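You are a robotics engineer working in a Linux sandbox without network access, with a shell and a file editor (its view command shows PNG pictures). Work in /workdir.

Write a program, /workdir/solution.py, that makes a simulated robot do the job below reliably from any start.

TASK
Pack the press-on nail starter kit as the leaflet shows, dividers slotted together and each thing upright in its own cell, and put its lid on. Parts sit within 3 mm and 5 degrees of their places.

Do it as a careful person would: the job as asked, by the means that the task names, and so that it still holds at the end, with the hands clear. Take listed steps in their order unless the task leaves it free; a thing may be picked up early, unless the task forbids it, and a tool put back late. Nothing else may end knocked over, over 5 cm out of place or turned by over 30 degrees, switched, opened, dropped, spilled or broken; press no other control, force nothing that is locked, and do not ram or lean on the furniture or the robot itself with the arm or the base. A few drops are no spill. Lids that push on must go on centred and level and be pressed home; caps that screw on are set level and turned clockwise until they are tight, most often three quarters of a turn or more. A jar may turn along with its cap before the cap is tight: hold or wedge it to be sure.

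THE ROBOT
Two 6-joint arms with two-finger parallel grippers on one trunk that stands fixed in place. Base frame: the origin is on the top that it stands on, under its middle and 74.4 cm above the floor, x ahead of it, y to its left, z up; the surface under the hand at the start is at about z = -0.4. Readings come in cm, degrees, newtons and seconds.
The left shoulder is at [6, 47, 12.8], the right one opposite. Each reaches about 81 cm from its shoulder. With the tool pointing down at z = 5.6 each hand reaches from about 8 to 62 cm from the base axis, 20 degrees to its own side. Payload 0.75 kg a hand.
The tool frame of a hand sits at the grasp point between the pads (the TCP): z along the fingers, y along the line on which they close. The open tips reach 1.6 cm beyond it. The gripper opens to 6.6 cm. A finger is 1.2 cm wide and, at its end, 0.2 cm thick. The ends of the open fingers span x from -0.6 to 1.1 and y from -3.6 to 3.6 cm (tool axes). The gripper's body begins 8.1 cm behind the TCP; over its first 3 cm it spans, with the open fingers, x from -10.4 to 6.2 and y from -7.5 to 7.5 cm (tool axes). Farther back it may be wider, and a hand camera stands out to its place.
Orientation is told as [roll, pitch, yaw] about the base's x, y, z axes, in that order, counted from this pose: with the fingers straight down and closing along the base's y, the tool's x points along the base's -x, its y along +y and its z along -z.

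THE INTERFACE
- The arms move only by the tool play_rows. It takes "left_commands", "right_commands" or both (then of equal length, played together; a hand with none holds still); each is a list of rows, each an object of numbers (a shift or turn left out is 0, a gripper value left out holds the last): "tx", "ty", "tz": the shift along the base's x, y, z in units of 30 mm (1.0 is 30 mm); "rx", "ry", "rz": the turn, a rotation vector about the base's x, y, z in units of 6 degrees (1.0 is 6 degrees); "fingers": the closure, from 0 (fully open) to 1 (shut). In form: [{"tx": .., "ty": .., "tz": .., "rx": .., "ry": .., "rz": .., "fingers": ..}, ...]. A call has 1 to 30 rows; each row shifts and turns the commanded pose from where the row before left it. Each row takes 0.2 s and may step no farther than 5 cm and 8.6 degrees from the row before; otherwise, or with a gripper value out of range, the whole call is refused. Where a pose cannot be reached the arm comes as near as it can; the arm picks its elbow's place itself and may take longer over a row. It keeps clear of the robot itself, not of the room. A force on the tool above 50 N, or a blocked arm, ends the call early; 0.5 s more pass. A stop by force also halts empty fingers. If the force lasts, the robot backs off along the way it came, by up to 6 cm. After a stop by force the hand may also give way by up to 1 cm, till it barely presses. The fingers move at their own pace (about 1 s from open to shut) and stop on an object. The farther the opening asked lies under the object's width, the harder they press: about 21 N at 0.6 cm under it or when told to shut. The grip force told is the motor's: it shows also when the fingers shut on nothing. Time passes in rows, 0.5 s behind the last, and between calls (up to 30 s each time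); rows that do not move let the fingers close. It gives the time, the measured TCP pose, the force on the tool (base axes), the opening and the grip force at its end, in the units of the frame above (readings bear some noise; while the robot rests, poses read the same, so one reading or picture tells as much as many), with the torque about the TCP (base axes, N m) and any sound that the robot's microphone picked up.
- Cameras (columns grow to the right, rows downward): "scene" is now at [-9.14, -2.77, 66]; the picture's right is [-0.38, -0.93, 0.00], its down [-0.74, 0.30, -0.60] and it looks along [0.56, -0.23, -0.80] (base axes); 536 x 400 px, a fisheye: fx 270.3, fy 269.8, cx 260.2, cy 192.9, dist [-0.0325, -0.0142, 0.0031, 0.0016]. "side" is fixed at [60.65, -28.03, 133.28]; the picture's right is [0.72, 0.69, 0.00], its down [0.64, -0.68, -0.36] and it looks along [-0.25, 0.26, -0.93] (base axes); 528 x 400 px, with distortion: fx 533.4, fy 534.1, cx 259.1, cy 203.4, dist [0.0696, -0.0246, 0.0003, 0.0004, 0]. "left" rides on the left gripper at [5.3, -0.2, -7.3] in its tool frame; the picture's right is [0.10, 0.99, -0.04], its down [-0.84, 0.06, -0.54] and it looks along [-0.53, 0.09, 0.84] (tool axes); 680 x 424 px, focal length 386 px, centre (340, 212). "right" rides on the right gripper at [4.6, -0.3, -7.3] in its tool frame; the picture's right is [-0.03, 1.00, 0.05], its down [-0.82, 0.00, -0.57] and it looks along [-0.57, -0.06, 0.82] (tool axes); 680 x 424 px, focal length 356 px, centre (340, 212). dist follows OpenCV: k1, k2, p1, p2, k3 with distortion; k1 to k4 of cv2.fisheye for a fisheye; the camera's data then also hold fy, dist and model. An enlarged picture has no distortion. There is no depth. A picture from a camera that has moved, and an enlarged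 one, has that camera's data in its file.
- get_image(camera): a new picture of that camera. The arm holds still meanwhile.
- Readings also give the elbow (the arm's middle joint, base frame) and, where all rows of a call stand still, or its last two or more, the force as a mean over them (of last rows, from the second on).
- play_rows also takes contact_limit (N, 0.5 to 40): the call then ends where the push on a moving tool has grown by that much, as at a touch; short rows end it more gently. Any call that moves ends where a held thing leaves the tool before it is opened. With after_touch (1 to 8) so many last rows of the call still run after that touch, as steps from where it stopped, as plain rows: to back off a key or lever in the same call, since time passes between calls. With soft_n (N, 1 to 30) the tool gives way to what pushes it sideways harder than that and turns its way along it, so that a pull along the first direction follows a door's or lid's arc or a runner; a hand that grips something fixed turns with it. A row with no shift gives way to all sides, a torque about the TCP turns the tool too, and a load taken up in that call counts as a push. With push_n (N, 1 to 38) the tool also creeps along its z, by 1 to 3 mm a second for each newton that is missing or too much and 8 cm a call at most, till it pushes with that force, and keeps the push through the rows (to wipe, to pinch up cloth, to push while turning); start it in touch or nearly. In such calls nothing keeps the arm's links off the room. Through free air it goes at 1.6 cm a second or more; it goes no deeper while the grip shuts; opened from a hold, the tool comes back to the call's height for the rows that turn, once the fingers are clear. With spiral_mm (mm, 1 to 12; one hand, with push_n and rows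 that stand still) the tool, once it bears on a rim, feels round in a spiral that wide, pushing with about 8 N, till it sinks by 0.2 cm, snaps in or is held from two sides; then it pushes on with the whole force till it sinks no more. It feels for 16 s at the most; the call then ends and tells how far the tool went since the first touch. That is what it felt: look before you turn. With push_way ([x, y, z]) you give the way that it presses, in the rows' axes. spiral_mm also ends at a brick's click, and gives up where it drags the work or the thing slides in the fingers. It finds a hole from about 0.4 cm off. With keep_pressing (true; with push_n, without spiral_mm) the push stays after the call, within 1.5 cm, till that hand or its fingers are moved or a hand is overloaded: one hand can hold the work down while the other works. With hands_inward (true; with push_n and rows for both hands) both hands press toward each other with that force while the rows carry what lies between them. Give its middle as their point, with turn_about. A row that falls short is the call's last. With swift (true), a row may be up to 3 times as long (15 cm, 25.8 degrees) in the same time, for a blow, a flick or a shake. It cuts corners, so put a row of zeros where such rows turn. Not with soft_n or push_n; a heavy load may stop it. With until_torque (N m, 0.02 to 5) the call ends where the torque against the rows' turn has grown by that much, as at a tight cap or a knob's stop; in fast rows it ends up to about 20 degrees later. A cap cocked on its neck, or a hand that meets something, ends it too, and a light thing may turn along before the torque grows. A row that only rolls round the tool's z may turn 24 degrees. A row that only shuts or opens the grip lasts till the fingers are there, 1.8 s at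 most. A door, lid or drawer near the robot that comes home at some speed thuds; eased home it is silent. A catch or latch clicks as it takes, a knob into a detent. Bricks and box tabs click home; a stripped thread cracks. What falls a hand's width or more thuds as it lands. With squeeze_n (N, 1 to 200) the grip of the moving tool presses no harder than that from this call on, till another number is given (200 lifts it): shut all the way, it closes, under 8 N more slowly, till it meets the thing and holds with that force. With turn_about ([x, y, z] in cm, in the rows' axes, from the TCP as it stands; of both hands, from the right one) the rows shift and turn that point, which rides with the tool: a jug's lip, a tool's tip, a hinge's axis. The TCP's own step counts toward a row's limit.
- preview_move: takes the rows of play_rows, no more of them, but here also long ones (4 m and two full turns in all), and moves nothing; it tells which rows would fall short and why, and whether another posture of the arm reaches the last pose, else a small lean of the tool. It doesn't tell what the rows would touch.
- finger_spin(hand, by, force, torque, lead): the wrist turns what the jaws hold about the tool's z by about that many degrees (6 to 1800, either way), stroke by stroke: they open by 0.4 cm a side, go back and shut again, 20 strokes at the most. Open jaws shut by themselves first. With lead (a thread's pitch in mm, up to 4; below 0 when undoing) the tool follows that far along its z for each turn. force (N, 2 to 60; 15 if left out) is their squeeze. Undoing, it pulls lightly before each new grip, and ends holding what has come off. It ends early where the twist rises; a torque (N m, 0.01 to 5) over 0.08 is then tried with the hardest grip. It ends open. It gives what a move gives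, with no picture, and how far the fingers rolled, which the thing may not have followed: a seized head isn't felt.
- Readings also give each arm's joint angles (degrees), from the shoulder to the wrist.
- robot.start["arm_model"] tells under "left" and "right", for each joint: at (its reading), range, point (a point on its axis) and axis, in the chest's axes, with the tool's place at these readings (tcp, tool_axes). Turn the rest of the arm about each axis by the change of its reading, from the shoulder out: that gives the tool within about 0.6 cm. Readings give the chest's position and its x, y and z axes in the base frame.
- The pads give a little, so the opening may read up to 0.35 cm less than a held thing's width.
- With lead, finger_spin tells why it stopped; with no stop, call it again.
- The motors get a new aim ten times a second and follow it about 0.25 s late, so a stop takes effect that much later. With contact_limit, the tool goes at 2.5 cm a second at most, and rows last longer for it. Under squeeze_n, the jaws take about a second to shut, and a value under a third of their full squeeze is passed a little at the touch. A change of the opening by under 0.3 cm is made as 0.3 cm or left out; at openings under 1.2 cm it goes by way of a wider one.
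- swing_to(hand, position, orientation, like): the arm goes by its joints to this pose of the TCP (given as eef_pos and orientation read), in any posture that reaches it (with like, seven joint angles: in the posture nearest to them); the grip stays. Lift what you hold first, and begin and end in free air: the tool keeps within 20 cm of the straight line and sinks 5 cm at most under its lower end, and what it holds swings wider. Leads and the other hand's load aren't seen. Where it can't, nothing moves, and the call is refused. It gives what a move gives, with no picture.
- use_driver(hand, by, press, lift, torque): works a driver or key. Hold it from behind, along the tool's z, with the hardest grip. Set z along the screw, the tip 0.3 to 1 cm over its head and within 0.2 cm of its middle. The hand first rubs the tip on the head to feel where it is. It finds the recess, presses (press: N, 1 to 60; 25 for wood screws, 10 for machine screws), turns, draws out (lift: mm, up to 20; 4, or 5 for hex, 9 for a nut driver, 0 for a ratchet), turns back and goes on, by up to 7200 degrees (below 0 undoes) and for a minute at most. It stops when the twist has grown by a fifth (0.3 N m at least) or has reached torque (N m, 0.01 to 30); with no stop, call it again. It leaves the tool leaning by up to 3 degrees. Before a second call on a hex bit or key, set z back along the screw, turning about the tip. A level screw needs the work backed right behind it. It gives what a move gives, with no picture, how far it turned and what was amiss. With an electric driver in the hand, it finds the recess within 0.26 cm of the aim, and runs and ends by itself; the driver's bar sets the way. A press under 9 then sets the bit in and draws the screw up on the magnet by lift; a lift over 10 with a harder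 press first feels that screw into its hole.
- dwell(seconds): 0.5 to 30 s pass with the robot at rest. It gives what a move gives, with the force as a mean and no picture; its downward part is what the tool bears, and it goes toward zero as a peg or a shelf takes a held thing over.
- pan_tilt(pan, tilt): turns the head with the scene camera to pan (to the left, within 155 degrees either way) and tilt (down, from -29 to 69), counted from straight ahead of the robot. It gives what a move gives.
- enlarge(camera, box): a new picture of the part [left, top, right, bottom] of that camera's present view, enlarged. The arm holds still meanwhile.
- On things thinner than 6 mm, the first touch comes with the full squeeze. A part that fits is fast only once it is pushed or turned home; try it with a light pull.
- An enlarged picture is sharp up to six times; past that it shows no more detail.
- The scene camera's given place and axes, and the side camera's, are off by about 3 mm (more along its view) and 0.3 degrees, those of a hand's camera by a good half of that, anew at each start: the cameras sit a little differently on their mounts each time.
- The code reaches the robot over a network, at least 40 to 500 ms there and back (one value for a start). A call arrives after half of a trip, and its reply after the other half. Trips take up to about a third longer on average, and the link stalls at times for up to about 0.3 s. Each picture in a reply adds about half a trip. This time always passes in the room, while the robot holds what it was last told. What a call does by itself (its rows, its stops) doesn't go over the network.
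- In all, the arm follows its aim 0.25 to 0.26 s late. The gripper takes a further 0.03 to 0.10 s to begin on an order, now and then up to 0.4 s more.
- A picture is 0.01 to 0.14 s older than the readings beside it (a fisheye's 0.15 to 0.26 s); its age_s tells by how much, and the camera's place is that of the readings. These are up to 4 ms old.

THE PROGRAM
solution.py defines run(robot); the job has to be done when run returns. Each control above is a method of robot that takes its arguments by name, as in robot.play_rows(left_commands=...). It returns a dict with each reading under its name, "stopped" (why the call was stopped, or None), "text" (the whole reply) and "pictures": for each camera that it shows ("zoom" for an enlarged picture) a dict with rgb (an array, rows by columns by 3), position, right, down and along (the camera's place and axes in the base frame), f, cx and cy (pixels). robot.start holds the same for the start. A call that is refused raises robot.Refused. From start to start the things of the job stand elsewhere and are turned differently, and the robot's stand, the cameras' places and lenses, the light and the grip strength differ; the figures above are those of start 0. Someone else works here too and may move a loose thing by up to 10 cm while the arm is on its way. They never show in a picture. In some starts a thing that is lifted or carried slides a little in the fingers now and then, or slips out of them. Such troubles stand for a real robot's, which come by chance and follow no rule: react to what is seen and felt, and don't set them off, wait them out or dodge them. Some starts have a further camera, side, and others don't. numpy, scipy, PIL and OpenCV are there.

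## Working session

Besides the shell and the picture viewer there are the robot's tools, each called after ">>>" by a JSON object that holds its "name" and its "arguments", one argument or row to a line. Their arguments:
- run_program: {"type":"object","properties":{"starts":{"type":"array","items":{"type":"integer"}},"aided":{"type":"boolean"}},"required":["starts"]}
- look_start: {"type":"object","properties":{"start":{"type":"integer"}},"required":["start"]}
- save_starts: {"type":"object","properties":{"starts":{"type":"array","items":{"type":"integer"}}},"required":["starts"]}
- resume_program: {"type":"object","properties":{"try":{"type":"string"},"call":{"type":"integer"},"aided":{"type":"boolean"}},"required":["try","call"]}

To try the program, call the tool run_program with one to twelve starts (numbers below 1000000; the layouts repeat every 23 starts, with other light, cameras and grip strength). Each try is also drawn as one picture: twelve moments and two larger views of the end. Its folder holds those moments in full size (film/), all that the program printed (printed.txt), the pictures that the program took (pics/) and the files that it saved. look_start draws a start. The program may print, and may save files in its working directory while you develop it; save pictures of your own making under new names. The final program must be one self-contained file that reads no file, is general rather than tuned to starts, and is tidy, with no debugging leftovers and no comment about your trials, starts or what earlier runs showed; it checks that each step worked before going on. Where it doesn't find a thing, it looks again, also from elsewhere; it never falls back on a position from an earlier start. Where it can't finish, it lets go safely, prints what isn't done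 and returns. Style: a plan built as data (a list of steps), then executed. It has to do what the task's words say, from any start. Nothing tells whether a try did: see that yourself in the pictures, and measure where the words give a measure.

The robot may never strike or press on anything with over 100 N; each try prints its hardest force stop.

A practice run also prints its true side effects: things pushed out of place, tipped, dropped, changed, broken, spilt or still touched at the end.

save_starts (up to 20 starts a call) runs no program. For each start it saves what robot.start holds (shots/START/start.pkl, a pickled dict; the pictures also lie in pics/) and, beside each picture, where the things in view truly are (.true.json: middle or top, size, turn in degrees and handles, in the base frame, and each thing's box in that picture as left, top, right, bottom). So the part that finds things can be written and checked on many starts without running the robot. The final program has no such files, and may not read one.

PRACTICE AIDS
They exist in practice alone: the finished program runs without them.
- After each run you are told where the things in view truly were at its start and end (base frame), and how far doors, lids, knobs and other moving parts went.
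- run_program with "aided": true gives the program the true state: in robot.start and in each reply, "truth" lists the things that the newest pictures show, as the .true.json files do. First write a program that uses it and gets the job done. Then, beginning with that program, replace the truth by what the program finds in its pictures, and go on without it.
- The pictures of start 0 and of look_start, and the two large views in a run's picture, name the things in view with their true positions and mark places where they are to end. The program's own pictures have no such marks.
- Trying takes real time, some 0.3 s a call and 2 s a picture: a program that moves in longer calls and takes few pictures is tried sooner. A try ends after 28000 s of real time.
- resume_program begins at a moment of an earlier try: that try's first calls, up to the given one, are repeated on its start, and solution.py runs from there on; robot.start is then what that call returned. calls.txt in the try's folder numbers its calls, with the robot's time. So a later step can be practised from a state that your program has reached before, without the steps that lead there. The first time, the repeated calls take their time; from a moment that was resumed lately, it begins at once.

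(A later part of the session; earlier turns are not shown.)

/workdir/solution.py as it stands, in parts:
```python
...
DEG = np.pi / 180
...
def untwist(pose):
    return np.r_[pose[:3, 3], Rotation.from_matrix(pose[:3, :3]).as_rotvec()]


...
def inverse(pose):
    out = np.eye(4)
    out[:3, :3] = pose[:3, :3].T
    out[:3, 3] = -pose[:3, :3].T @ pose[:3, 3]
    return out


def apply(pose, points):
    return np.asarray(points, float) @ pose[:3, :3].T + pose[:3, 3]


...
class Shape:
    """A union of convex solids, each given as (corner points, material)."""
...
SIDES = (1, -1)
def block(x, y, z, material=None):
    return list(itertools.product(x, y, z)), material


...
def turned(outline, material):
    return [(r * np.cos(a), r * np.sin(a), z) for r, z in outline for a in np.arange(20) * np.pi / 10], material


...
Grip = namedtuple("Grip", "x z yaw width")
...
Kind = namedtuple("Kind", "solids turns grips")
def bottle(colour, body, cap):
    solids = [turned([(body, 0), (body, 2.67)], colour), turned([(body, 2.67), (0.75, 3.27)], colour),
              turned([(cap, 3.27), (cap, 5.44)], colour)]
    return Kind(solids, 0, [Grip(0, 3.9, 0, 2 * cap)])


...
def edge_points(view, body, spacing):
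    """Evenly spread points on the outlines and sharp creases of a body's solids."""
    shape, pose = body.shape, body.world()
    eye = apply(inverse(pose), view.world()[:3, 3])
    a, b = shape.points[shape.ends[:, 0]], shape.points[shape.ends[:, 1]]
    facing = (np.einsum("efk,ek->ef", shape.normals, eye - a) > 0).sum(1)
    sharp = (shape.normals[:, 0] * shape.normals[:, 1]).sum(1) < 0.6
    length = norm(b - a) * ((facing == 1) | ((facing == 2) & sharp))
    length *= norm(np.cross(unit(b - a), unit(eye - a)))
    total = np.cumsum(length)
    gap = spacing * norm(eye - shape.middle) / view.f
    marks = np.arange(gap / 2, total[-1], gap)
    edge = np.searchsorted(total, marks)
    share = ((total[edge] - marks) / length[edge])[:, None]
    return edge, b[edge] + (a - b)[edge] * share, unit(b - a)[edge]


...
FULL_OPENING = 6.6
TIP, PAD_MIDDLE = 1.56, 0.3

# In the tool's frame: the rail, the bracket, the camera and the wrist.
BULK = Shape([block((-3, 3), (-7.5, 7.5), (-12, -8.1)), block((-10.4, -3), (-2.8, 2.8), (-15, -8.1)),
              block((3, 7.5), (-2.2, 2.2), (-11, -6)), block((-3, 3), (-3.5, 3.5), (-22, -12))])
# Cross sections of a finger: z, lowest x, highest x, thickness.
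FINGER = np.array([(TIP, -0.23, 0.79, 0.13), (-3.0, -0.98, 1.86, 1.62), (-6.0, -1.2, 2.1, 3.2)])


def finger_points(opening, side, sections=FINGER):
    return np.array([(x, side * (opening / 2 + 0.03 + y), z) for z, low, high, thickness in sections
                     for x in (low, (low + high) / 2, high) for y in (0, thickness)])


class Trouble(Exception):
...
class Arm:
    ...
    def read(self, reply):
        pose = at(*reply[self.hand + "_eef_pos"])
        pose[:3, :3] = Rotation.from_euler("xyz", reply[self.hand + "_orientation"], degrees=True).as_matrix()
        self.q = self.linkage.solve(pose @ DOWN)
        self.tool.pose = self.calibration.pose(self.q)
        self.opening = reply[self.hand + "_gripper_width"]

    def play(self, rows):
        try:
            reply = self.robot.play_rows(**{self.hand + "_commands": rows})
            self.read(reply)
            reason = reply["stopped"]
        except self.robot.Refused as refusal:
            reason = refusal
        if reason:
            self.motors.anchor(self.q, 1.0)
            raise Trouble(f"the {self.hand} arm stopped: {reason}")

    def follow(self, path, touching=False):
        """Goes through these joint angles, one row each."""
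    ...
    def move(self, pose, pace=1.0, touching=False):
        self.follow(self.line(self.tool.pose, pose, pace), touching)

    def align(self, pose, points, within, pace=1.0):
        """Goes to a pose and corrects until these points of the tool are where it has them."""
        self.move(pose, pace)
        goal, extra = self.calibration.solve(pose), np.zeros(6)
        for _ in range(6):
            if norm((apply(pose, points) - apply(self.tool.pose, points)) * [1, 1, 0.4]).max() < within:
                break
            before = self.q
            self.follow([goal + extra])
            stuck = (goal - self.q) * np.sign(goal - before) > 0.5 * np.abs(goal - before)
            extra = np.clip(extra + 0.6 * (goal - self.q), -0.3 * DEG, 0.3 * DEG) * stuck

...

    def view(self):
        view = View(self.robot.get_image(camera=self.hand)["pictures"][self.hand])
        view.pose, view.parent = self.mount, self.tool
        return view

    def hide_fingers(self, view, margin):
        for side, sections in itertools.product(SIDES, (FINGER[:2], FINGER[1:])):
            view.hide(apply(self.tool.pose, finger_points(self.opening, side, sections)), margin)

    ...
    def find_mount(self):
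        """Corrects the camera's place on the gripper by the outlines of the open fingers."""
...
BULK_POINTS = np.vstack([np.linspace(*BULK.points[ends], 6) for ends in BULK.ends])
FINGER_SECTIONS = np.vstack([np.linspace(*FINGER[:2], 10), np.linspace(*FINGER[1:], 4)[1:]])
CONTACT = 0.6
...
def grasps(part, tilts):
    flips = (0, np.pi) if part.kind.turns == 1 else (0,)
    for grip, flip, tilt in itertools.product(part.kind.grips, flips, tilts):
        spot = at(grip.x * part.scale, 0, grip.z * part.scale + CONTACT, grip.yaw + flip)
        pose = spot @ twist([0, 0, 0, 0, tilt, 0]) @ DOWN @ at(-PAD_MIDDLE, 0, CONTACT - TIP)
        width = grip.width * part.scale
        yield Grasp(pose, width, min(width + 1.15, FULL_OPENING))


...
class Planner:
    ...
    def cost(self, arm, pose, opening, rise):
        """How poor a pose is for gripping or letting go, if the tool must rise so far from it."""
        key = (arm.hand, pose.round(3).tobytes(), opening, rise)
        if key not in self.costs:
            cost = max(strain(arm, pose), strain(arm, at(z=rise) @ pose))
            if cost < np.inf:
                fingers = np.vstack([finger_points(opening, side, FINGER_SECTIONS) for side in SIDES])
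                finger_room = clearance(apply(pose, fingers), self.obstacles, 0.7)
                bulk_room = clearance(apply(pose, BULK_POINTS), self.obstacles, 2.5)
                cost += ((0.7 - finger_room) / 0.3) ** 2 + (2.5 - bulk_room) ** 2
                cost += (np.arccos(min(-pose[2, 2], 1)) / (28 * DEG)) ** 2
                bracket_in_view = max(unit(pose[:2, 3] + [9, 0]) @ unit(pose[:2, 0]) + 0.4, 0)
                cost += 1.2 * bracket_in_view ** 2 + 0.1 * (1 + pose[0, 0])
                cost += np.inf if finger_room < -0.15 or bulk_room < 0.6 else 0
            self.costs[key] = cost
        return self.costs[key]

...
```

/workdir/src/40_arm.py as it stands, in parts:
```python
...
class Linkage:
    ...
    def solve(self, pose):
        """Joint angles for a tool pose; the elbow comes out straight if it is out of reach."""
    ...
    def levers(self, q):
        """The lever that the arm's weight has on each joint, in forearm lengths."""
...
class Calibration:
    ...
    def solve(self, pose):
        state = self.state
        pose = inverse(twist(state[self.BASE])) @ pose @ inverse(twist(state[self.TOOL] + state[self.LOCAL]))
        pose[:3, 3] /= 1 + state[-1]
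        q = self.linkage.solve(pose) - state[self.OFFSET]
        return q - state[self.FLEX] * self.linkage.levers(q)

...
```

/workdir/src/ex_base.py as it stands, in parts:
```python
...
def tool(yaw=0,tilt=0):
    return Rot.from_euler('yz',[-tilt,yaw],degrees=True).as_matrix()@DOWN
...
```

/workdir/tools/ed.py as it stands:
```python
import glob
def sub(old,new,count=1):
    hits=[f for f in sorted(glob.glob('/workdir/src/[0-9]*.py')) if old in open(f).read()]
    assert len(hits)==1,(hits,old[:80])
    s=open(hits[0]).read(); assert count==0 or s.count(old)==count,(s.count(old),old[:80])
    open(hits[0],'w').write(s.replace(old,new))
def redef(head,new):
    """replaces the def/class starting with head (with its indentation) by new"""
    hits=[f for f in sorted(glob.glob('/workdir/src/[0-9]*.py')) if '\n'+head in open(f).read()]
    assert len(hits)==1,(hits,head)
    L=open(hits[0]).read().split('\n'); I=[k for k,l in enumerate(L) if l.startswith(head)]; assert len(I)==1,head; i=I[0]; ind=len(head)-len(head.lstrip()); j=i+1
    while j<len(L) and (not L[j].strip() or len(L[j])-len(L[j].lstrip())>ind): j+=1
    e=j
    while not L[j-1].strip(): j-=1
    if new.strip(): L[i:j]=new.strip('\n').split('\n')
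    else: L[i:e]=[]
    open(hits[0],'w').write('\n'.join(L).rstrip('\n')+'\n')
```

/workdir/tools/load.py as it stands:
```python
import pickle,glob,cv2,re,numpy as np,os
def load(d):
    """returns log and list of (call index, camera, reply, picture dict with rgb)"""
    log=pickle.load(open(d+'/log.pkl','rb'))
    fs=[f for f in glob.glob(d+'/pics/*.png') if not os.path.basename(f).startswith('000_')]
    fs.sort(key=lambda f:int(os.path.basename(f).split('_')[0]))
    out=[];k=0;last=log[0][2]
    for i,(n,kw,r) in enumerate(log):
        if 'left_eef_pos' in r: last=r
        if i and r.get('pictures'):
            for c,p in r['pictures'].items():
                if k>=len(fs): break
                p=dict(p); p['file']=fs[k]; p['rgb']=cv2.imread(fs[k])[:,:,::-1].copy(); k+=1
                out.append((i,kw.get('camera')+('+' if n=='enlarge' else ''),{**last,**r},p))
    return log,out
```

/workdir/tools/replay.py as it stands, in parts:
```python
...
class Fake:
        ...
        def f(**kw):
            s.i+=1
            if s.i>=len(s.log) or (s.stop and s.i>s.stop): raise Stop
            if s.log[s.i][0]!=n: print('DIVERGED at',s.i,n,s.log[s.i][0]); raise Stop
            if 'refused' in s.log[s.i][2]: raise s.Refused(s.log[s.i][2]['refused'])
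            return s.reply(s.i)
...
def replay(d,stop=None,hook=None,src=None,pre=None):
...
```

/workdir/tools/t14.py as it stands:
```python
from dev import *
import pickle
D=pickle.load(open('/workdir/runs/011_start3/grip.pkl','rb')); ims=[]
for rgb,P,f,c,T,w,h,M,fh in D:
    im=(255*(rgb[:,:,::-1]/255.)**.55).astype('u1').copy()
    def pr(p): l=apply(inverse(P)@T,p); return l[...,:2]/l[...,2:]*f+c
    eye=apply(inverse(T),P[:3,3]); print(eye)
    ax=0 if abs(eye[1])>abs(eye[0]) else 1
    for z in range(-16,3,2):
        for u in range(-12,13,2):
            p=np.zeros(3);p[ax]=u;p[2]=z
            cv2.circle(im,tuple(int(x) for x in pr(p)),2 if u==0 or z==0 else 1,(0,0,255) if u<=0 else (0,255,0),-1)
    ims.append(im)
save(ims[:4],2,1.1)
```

>>> {"name": "run_program", "arguments": {
  "starts": [3],
  "aided": true
}}

```text
start 3: the program ran to its end; ended at 65 s after 47 calls; force stops 0; side effects: none; picture: runs/011_start3/film.png
truly, at the start (base frame, cm): starter kit box middle [30.6, -0.8, 2.7], turned -94.0 degrees; long divider middle [21.1, 21.7, 1.7], turned -94.0 degrees; short divider middle [25.2, 17.3, 1.7], turned -94.0 degrees; upper tier middle [36.6, -29.0, 1.7], turned 93.0 degrees; short divider middle [30.3, 28.1, 1.7], turned -94.0 degrees; short divider middle [30.3, 18.8, 1.7], turned 72.0 degrees; bow lid middle [23.9, -30.8, 2.0], turned 87.0 degrees; mini glue bottle middle [41.6, 13.4, 2.8], turned -94.0 degrees; mini oil bottle middle [37.9, 19.6, 2.8], turned 179.0 degrees; mini buffer block middle [34.2, 24.1, 2.8], turned 98.0 degrees; mini lotion bottle middle [42.7, 31.2, 2.8], turned -94.0 degrees; base coat bottle middle [51.1, 23.2, 2.2], turned 44.0 degrees; top coat bottle middle [36.4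, 31.6, 2.8], turned -94.0 degrees; mini remover bottle middle [42.3, 25.3, 2.8], turned -94.0 degrees; glitter vial middle [36.5, 13.5, 2.8], turned -51.0 degrees; nail case middle [18.1, 3.0, 1.1], turned -87.0 degrees
truly, at the end (base frame, cm): starter kit box middle [30.6, -0.8, 2.7], turned -94.0 degrees; long divider middle [21.1, 21.7, 1.7], turned -94.0 degrees; short divider middle [25.2, 17.3, 1.7], turned -94.0 degrees; upper tier middle [36.6, -29.0, 1.7], turned 93.0 degrees; short divider middle [30.3, 28.1, 1.7], turned -94.0 degrees; short divider middle [30.3, 18.8, 1.7], turned 72.0 degrees; bow lid middle [23.9, -30.8, 2.0], turned 87.0 degrees; mini glue bottle middle [41.6, 13.4, 2.8], turned -94.0 degrees; mini oil bottle middle [37.9, 19.6, 2.8], turned 179.0 degrees; mini buffer block middle [34.2, 24.1, 2.8], turned 98.0 degrees; mini lotion bottle middle [42.7, 31.2, 2.8], turned -94.0 degrees; base coat bottle middle [51.1, 23.2, 2.2], turned 44.0 degrees; top coat bottle middle [36.4, 31.6, 2.8], turned -94.0 degrees; mini remover bottle middle [42.3, 25.3, 2.8], turned -94.0 degrees; glitter vial middle [36.5, 13.5, 2.8], turned -51.0 degrees; nail case middle [18.1, 3.0, 1.1], turned -87.0 degrees
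wall 84 cpu 20
```

```bash
cd /workdir/tools; sed -i 's/010_start3/011_start3/; s/save(ims,2,1)/save(ims[:4],2,1.1)/' t14.py; python3 t14.py
```

```text
[ 56.76 -13.68 -19.40]
[ 56.62 -13.91 -19.48]
[ -3.86 -58.30 -19.39]
[-58.39  -1.37 -19.39]
[-58.42  -1.17 -19.40]
written
```

View /workdir/pics/m.png

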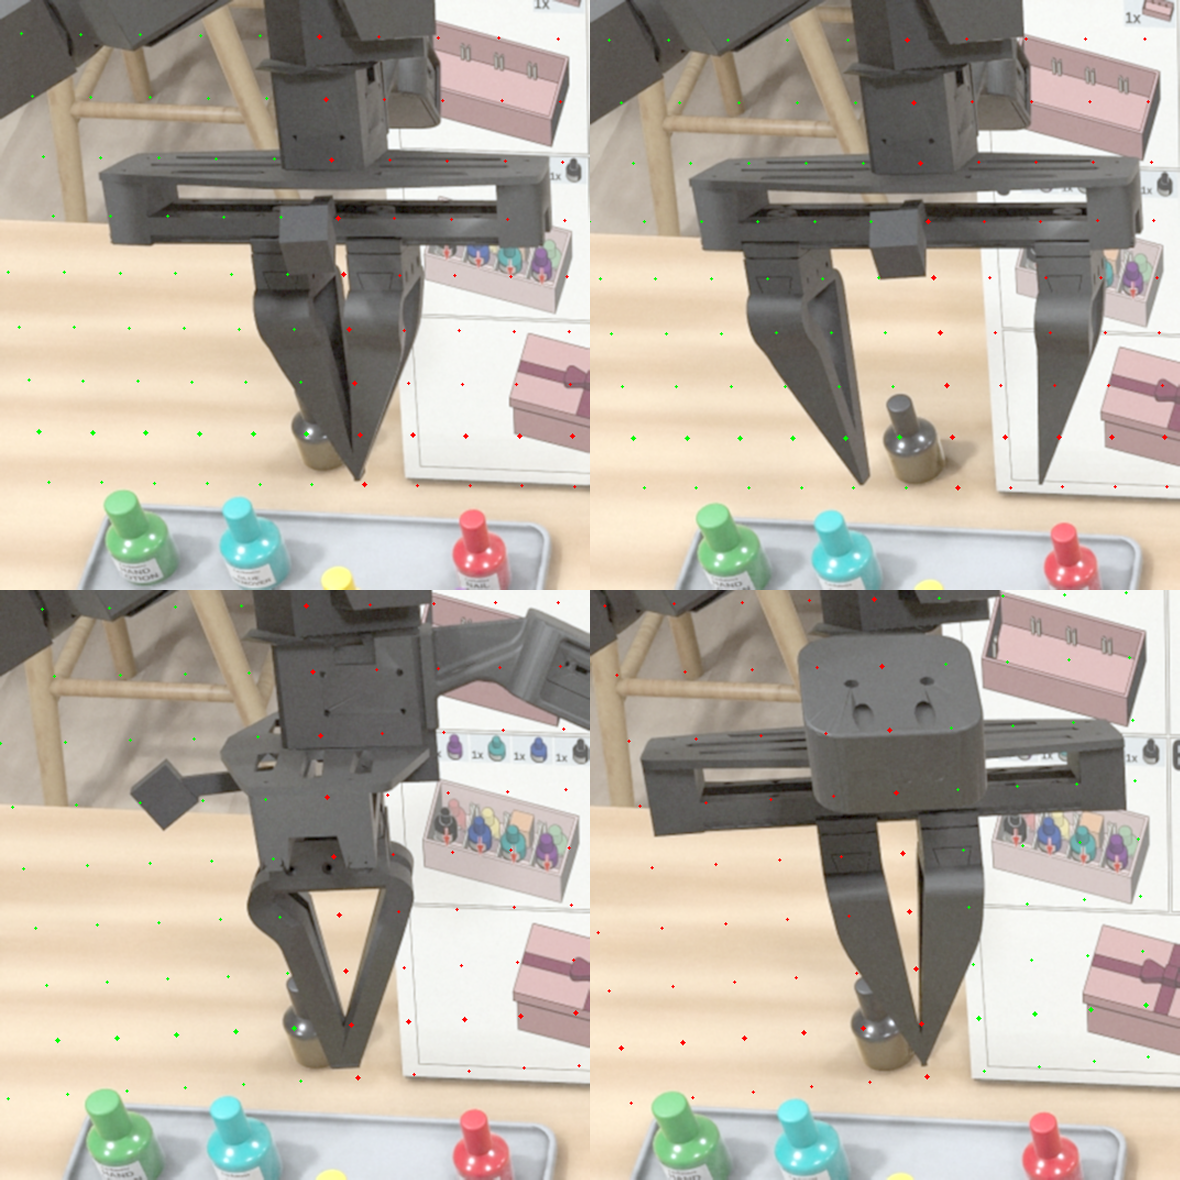

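```bash
cd /workdir && cat > tools/t15.py <<'E'
from replay import *
def pre(G):
    A=G['Arm']; o=A.align; f=A.follow; st={}
    def al(arm,pose,*a,**k):
        st['g']=arm.calibration.solve(pose); st['p']=pose; st['L']=[]; o(arm,pose,*a,**k)
        if len(st['L'])>=4: print('\n'.join(st['L'])+'\n')
        st.pop('g')
    def fo(arm,path,*a,**k):
        f(arm,path,*a,**k)
        if 'g' in st: st['L'].append(f"{len(G['_G']['rec'].log)-1} cmd{(arm.linkage.solve(arm.motors.command)-st['g']-arm.motors.state[6:12]*arm.linkage.levers(arm.q))/G['DEG']} err{(arm.q-st['g'])/G['DEG']} {10*(arm.tool.pose-st['p'])[:3,3]}")
    A.align=al; A.follow=fo
replay('/workdir/runs/009_start7',110,pre=pre); replay('/workdir/runs/009_start3',190,pre=pre)
E
cd tools; python3 t15.py
```

```text
70 cmd[-0.27  0.50  0.46  0.11 -0.11 -0.32] err[ 0.08 -0.12  0.05  0.02 -0.02  0.14] [0.63 0.47 0.81]
71 cmd[-0.27  0.50 -0.00 -0.00 -0.00 -0.32] err[-0.01 -0.05  0.28  0.00  0.23  0.05] [-1.38  1.75 -0.99]
72 cmd[ 0.00  0.49 -0.57 -0.00 -0.17 -0.00] err[-0.04  0.03  0.02  0.04 -0.30  0.01] [ 0.35 -0.81 -0.38]
73 cmd[ 0.29  0.00  0.00 -0.02  0.10  0.00] err[-0.02  0.01  0.06  0.11 -0.24  0.00] [ 0.44 -0.31 -0.39]

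88 cmd[-0.27  0.54  0.50  0.00 -0.16 -0.01] err[ 0.20 -0.06  0.23  0.18 -0.25 -0.01] [ 0.03  1.56 -0.60]
89 cmd[-0.25  0.58 -0.46 -0.14  0.09  0.04] err[ 0.26  0.12  0.26 -0.15 -0.02  0.16] [-1.45  1.52 -1.58]
90 cmd[-0.40 -0.55 -0.62  0.14  0.01 -0.30] err[ 0.21  0.01 -0.21  0.17 -0.20  0.01] [2.52 0.49 0.80]
91 cmd[-0.48 -0.03  0.51 -0.12  0.18  0.06] err[-0.06 -0.09  0.36  0.23 -0.14  0.00] [-1.58  1.04 -1.00]
92 cmd[ 0.34  0.60 -0.42 -0.22  0.26  0.05] err[ 0.28  0.25  0.12 -0.06  0.11  0.03] [-1.06  1.72 -1.68]
93 cmd[-0.25 -0.56 -0.45 -0.00 -0.11 -0.01] err[ 0.05 -0.15 -0.07  0.00 -0.11 -0.04] [ 1.13 -0.23  1.01]
94 cmd[-0.26  0.50  0.46  0.00  0.11 -0.00] err[ 0.08 -0.09  0.16 -0.20  0.08  0.02] [-1.15  0.33 -0.18]

105 cmd[ 0.25  0.57  0.29 -0.10 -0.03  0.29] err[-0.04  0.09 -0.55  0.07  0.17 -0.14] [ 0.83 -1.38  2.03]
106 cmd[ 0.26 -0.58  0.56  0.01 -0.21  0.33] err[-0.04  0.11  0.43 -0.01 -0.49 -0.12] [-0.43 -0.12 -3.24]
107 cmd[ 0.29 -0.58 -0.49 -0.00  0.15  0.40] err[-0.02  0.15 -0.16 -0.09  0.27 -0.09] [-0.65 -0.02 -0.54]
108 cmd[ 0.30 -0.68  0.54  0.18 -0.19  0.45] err[-0.05 -0.08  0.43  0.14 -0.43 -0.15] [-0.15  0.19 -1.46]

118 cmd[-0.29  0.61  0.52 -0.01 -0.17 -0.32] err[ 0.12 -0.09  0.33 -0.04 -0.25  0.14] [-0.01  1.28 -0.87]
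119 cmd[-0.31  0.70 -0.52  0.00  0.17 -0.35] err[ 0.15  0.33 -0.23 -0.05  0.34  0.09] [ 0.59  0.67 -1.04]
120 cmd[-0.40 -0.63  0.46  0.03 -0.11 -0.41] err[ 0.11  0.31 -0.17 -0.03 -0.04 -0.06] [ 0.79 -0.32 -1.35]
121 cmd[-0.44 -0.81  0.58  0.16 -0.03  0.01] err[-0.09 -0.07  0.28  0.07 -0.15 -0.10] [-0.79  0.79 -0.66]
122 cmd[ 0.31  0.64 -0.42 -0.00  0.18  0.42] err[-0.07 -0.10  0.12  0.11 -0.10 -0.09] [-0.20  0.10  0.14]

143 cmd[-0.32 -0.64  0.49  0.12 -0.15 -0.36] err[ 0.09  0.19  0.24 -0.10 -0.20  0.21] [ 0.30  0.76 -3.13]
144 cmd[-0.33 -0.69 -0.42  0.12  0.10 -0.40] err[ 0.06  0.18  0.06  0.01  0.02 -0.21] [ 0.41  0.77 -2.13]
145 cmd[-0.35 -0.80  0.02  0.00 -0.01  0.34] err[ 0.01 -0.15  0.13  0.09 -0.32 -0.03] [ 0.61 -0.59  0.93]
146 cmd[ 0.00  0.66 -0.45 -0.18  0.05 -0.00] err[ 0.03 -0.16  0.10 -0.10 -0.22  0.04] [ 0.10 -0.49  1.03]

173 cmd[ 0.31  0.65  0.52  0.10 -0.18  0.33] err[-0.08 -0.24  0.33 -0.04 -0.38 -0.08] [-0.68 -0.45  0.44]
174 cmd[ 0.32  0.69 -0.42  0.00  0.14  0.00] err[-0.04  0.01  0.04 -0.01  0.24 -0.06] [-0.88  0.64 -0.32]
175 cmd[ 0.34 -0.00 -0.00  0.00 -0.10  0.04] err[-0.03  0.00 -0.06 -0.01  0.34 -0.05] [-0.78  0.65  0.28]
176 cmd[ 0.37  0.02 -0.05  0.00 -0.26  0.07] err[ 0.07 -0.00 -0.01 -0.10 -0.00 -0.03] [0.31 0.14 0.06]

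181 cmd[ 0.00  0.74  0.38 -0.00 -0.06 -0.36] err[ 0.01  0.27 -0.16 -0.05  0.26  0.25] [-0.29  0.33 -1.61]
182 cmd[ 0.00 -0.69  0.42 -0.00 -0.10 -0.35] err[-0.02  0.21 -0.05 -0.05  0.21  0.02] [-0.69  0.43 -1.61]
183 cmd[-0.01 -0.82 -0.00  0.17 -0.23 -0.01] err[-0.00  0.23 -0.09  0.18  0.20 -0.02] [ 0.22  0.73 -1.61]
184 cmd[ 0.00 -0.95  0.48 -0.12 -0.35  0.01] err[-0.01  0.16 -0.17 -0.08  0.16  0.04] [-0.29 -0.26 -0.52]
```

```bash
cd /workdir && cat > tools/e1.py <<'E'
from ed import *
sub('''    solids = [turned([(body, 0), (body, 2.67)], colour), turned([(body, 2.67), (0.75, 3.27)], colour),
              turned([(cap, 3.27), (cap, 5.44)], colour)]
    return Kind(solids, 0, [Grip(0, 3.9, 0, 2 * cap)])''','''    solids = [turned([(body, 0), (body, 2.67), (0.75, 3.27)], colour), turned([(cap, 3.27), (cap, 5.44)], colour)]
    return Kind(solids, 0, [Grip(0, 4.1, 0, 2 * cap)])''')
sub("sum(1) < 0.6\n","sum(1) < 0.45\n")
sub('''BULK = Shape([block((-3, 3), (-7.5, 7.5), (-12, -8.1)), block((-10.4, -3), (-2.8, 2.8), (-15, -8.1)),
              block((3, 7.5), (-2.2, 2.2), (-11, -6)), block((-3, 3), (-3.5, 3.5), (-22, -12))])
# Cross sections of a finger: z, lowest x, highest x, thickness.
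FINGER = np.array([(TIP, -0.23, 0.79, 0.13), (-3.0, -0.98, 1.86, 1.62), (-6.0, -1.2, 2.1, 3.2)])
''','''BULK = Shape([block((-3, 3), (-7.8, 7.8), (-10.4, -7.4)), block((-10.8, -3), (-2.6, 2.6), (-17, -10.5)),
              block((3, 6.9), (-1.3, 1.3), (-9.6, -6.8)), block((-3.8, 2.8), (-2.8, 2.8), (-22, -10.4))])
# Cross sections of a finger: z, the span in x, and the span outward from its pad.
FINGER = np.array([(TIP, -0.23, 0.79, 0.03, 0.16), (-2.4, -1.8, 1.72, 0.48, 1.45),
                   (-4.3, -2.3, 3.0, 0.6, 2.3), (-6.5, -2.6, 3.0, 0.75, 2.65)])
''')
sub("the rail, the bracket, the camera and the wrist","the rail, the housing, the camera and the wrist")
sub("bracket_in_view","housing_in_view",0)
redef('def finger_points','''
def finger_points(opening, side, sections=FINGER):
    return np.array([(x, side * (opening / 2 + y), z) for z, low, high, inner, outer in sections
                     for x in (low, (low + high) / 2, high) for y in (inner, outer)])
''')
sub("    def play(self, rows):","    def play(self, rows, **options):")
sub('''_commands": rows})''','''_commands": rows}, **options)''')
redef('    def align(self, pose','''
    def align(self, pose, points, play, offset=np.eye(4), pace=1.0):
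        """Brings a frame, offset from the tool, to a pose, until its points are right within a play along its axes."""
        self.move(pose @ inverse(offset), pace)
        goal, extra = self.calibration.solve(pose @ inverse(offset)), np.zeros(6)
        for patience in np.linspace(1, 1.8, 10):
            if np.all(np.abs(apply(inverse(pose) @ self.tool.pose @ offset, points) - points) < np.multiply(play, patience)):
                break
            before = self.q
            self.follow([goal + extra])
            stuck = (goal - self.q) * np.sign(goal - before) > 0.5 * np.abs(goal - before)
            extra = np.clip(extra + 0.6 * (goal - self.q), -0.3 * DEG, 0.3 * DEG) * stuck
''')
sub('''    def view(self):''','''    def shut(self):
        """Shuts the fingers slowly, so that nothing is jolted, and then grips firmly."""
        for squeeze in (5, 200):
            self.play([{"fingers": 1.0}], squeeze_n=squeeze)

    def view(self):''')
sub("itertools.product(SIDES, (FINGER[:2], FINGER[1:]))","itertools.product(SIDES, zip(FINGER, FINGER[1:]))")
sub("np.vstack([np.linspace(*FINGER[:2], 10), np.linspace(*FINGER[1:], 4)[1:]])","np.vstack([np.linspace(*FINGER[:2], 10), np.linspace(*FINGER[1:3], 4)[1:], FINGER[3]])")
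sub("min(width + 1.15, FULL_OPENING)","max(width + 0.7, 1.3)")
sub("self.obstacles, 0.7)","self.obstacles, 0.6)")
sub("((0.7 - finger_room) / 0.3) ** 2","((0.6 - finger_room) / 0.4) ** 4")
E
cd tools; python3 e1.py; cat > t16.py <<'E'
import dev; from dev import *
from replay import Fake
import pickle
old={}; exec(open('/workdir/runs/009_start3/solution.py').read(),old)
ims=[]
for s in (2,3,7):
    log,P=load(f'/workdir/runs/009_start{s}'); F=Fake(f'/workdir/runs/009_start{s}',0)
    for hand in ('left','right'):
        ps=[p for i,c,r,p in P if c==hand and r[hand+'_gripper_width']>6.5][:7]
        for A in (old['Arm'],Arm):
            out=[]
            for p in ps:
                class R: start=F.start; get_image=staticmethod(lambda camera:{'pictures':{hand:p}})
                a=A(R,hand); m=a.mount
                if a.find_mount(): out.append(untwist(inverse(m)@a.mount)*[10,10,10,57,57,57])
            print(s,hand,len(out),len(ps),np.mean(out,0),np.std(out,0))
E
python3 t16.py
```

```text
2 left 7 7 [-0.18 -0.59 -1.51  0.02 -0.03 -0.09] [ 0.03  0.02  0.03  0.01  0.01  0.01]
2 left 7 7 [-0.38 -0.57 -1.35  0.05  0.03 -0.07] [ 0.02  0.03  0.04  0.01  0.01  0.01]
2 right 6 6 [ 0.66 -0.84 -0.41  0.08  0.10  0.08] [ 0.02  0.02  0.05  0.01  0.01  0.01]
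2 right 6 6 [ 1.00 -0.89 -0.29  0.06  0.01  0.05] [ 0.02  0.04  0.07  0.00  0.00  0.01]
3 left 7 7 [ 0.13  0.17  2.68 -0.05 -0.07 -0.08] [ 0.01  0.03  0.14  0.01  0.00  0.01]
3 left 7 7 [-0.23  0.17  3.02 -0.01  0.02 -0.06] [ 0.02  0.06  0.10  0.02  0.01  0.03]
3 right 6 6 [-1.88  2.32  3.18 -0.10 -0.10  0.18] [ 0.01  0.01  0.02  0.01  0.01  0.01]
3 right 6 6 [-1.91  2.28  3.54 -0.07 -0.09  0.17] [ 0.02  0.02  0.04  0.01  0.01  0.01]
7 left 7 7 [ 0.18  2.57  1.24 -0.04 -0.05 -0.16] [ 0.04  0.03  0.07  0.01  0.00  0.02]
7 left 7 7 [-0.25  2.52  1.37 -0.04  0.04 -0.13] [ 0.01  0.06  0.04  0.02  0.00  0.02]
7 right 6 6 [ 0.06 -0.06 -1.94  0.10  0.07  0.09] [ 0.03  0.04  0.11  0.01  0.00  0.02]
7 right 6 6 [ 0.55 -0.21 -2.12  0.04 -0.05 -0.02] [ 0.01  0.03  0.03  0.01  0.00  0.01]
```

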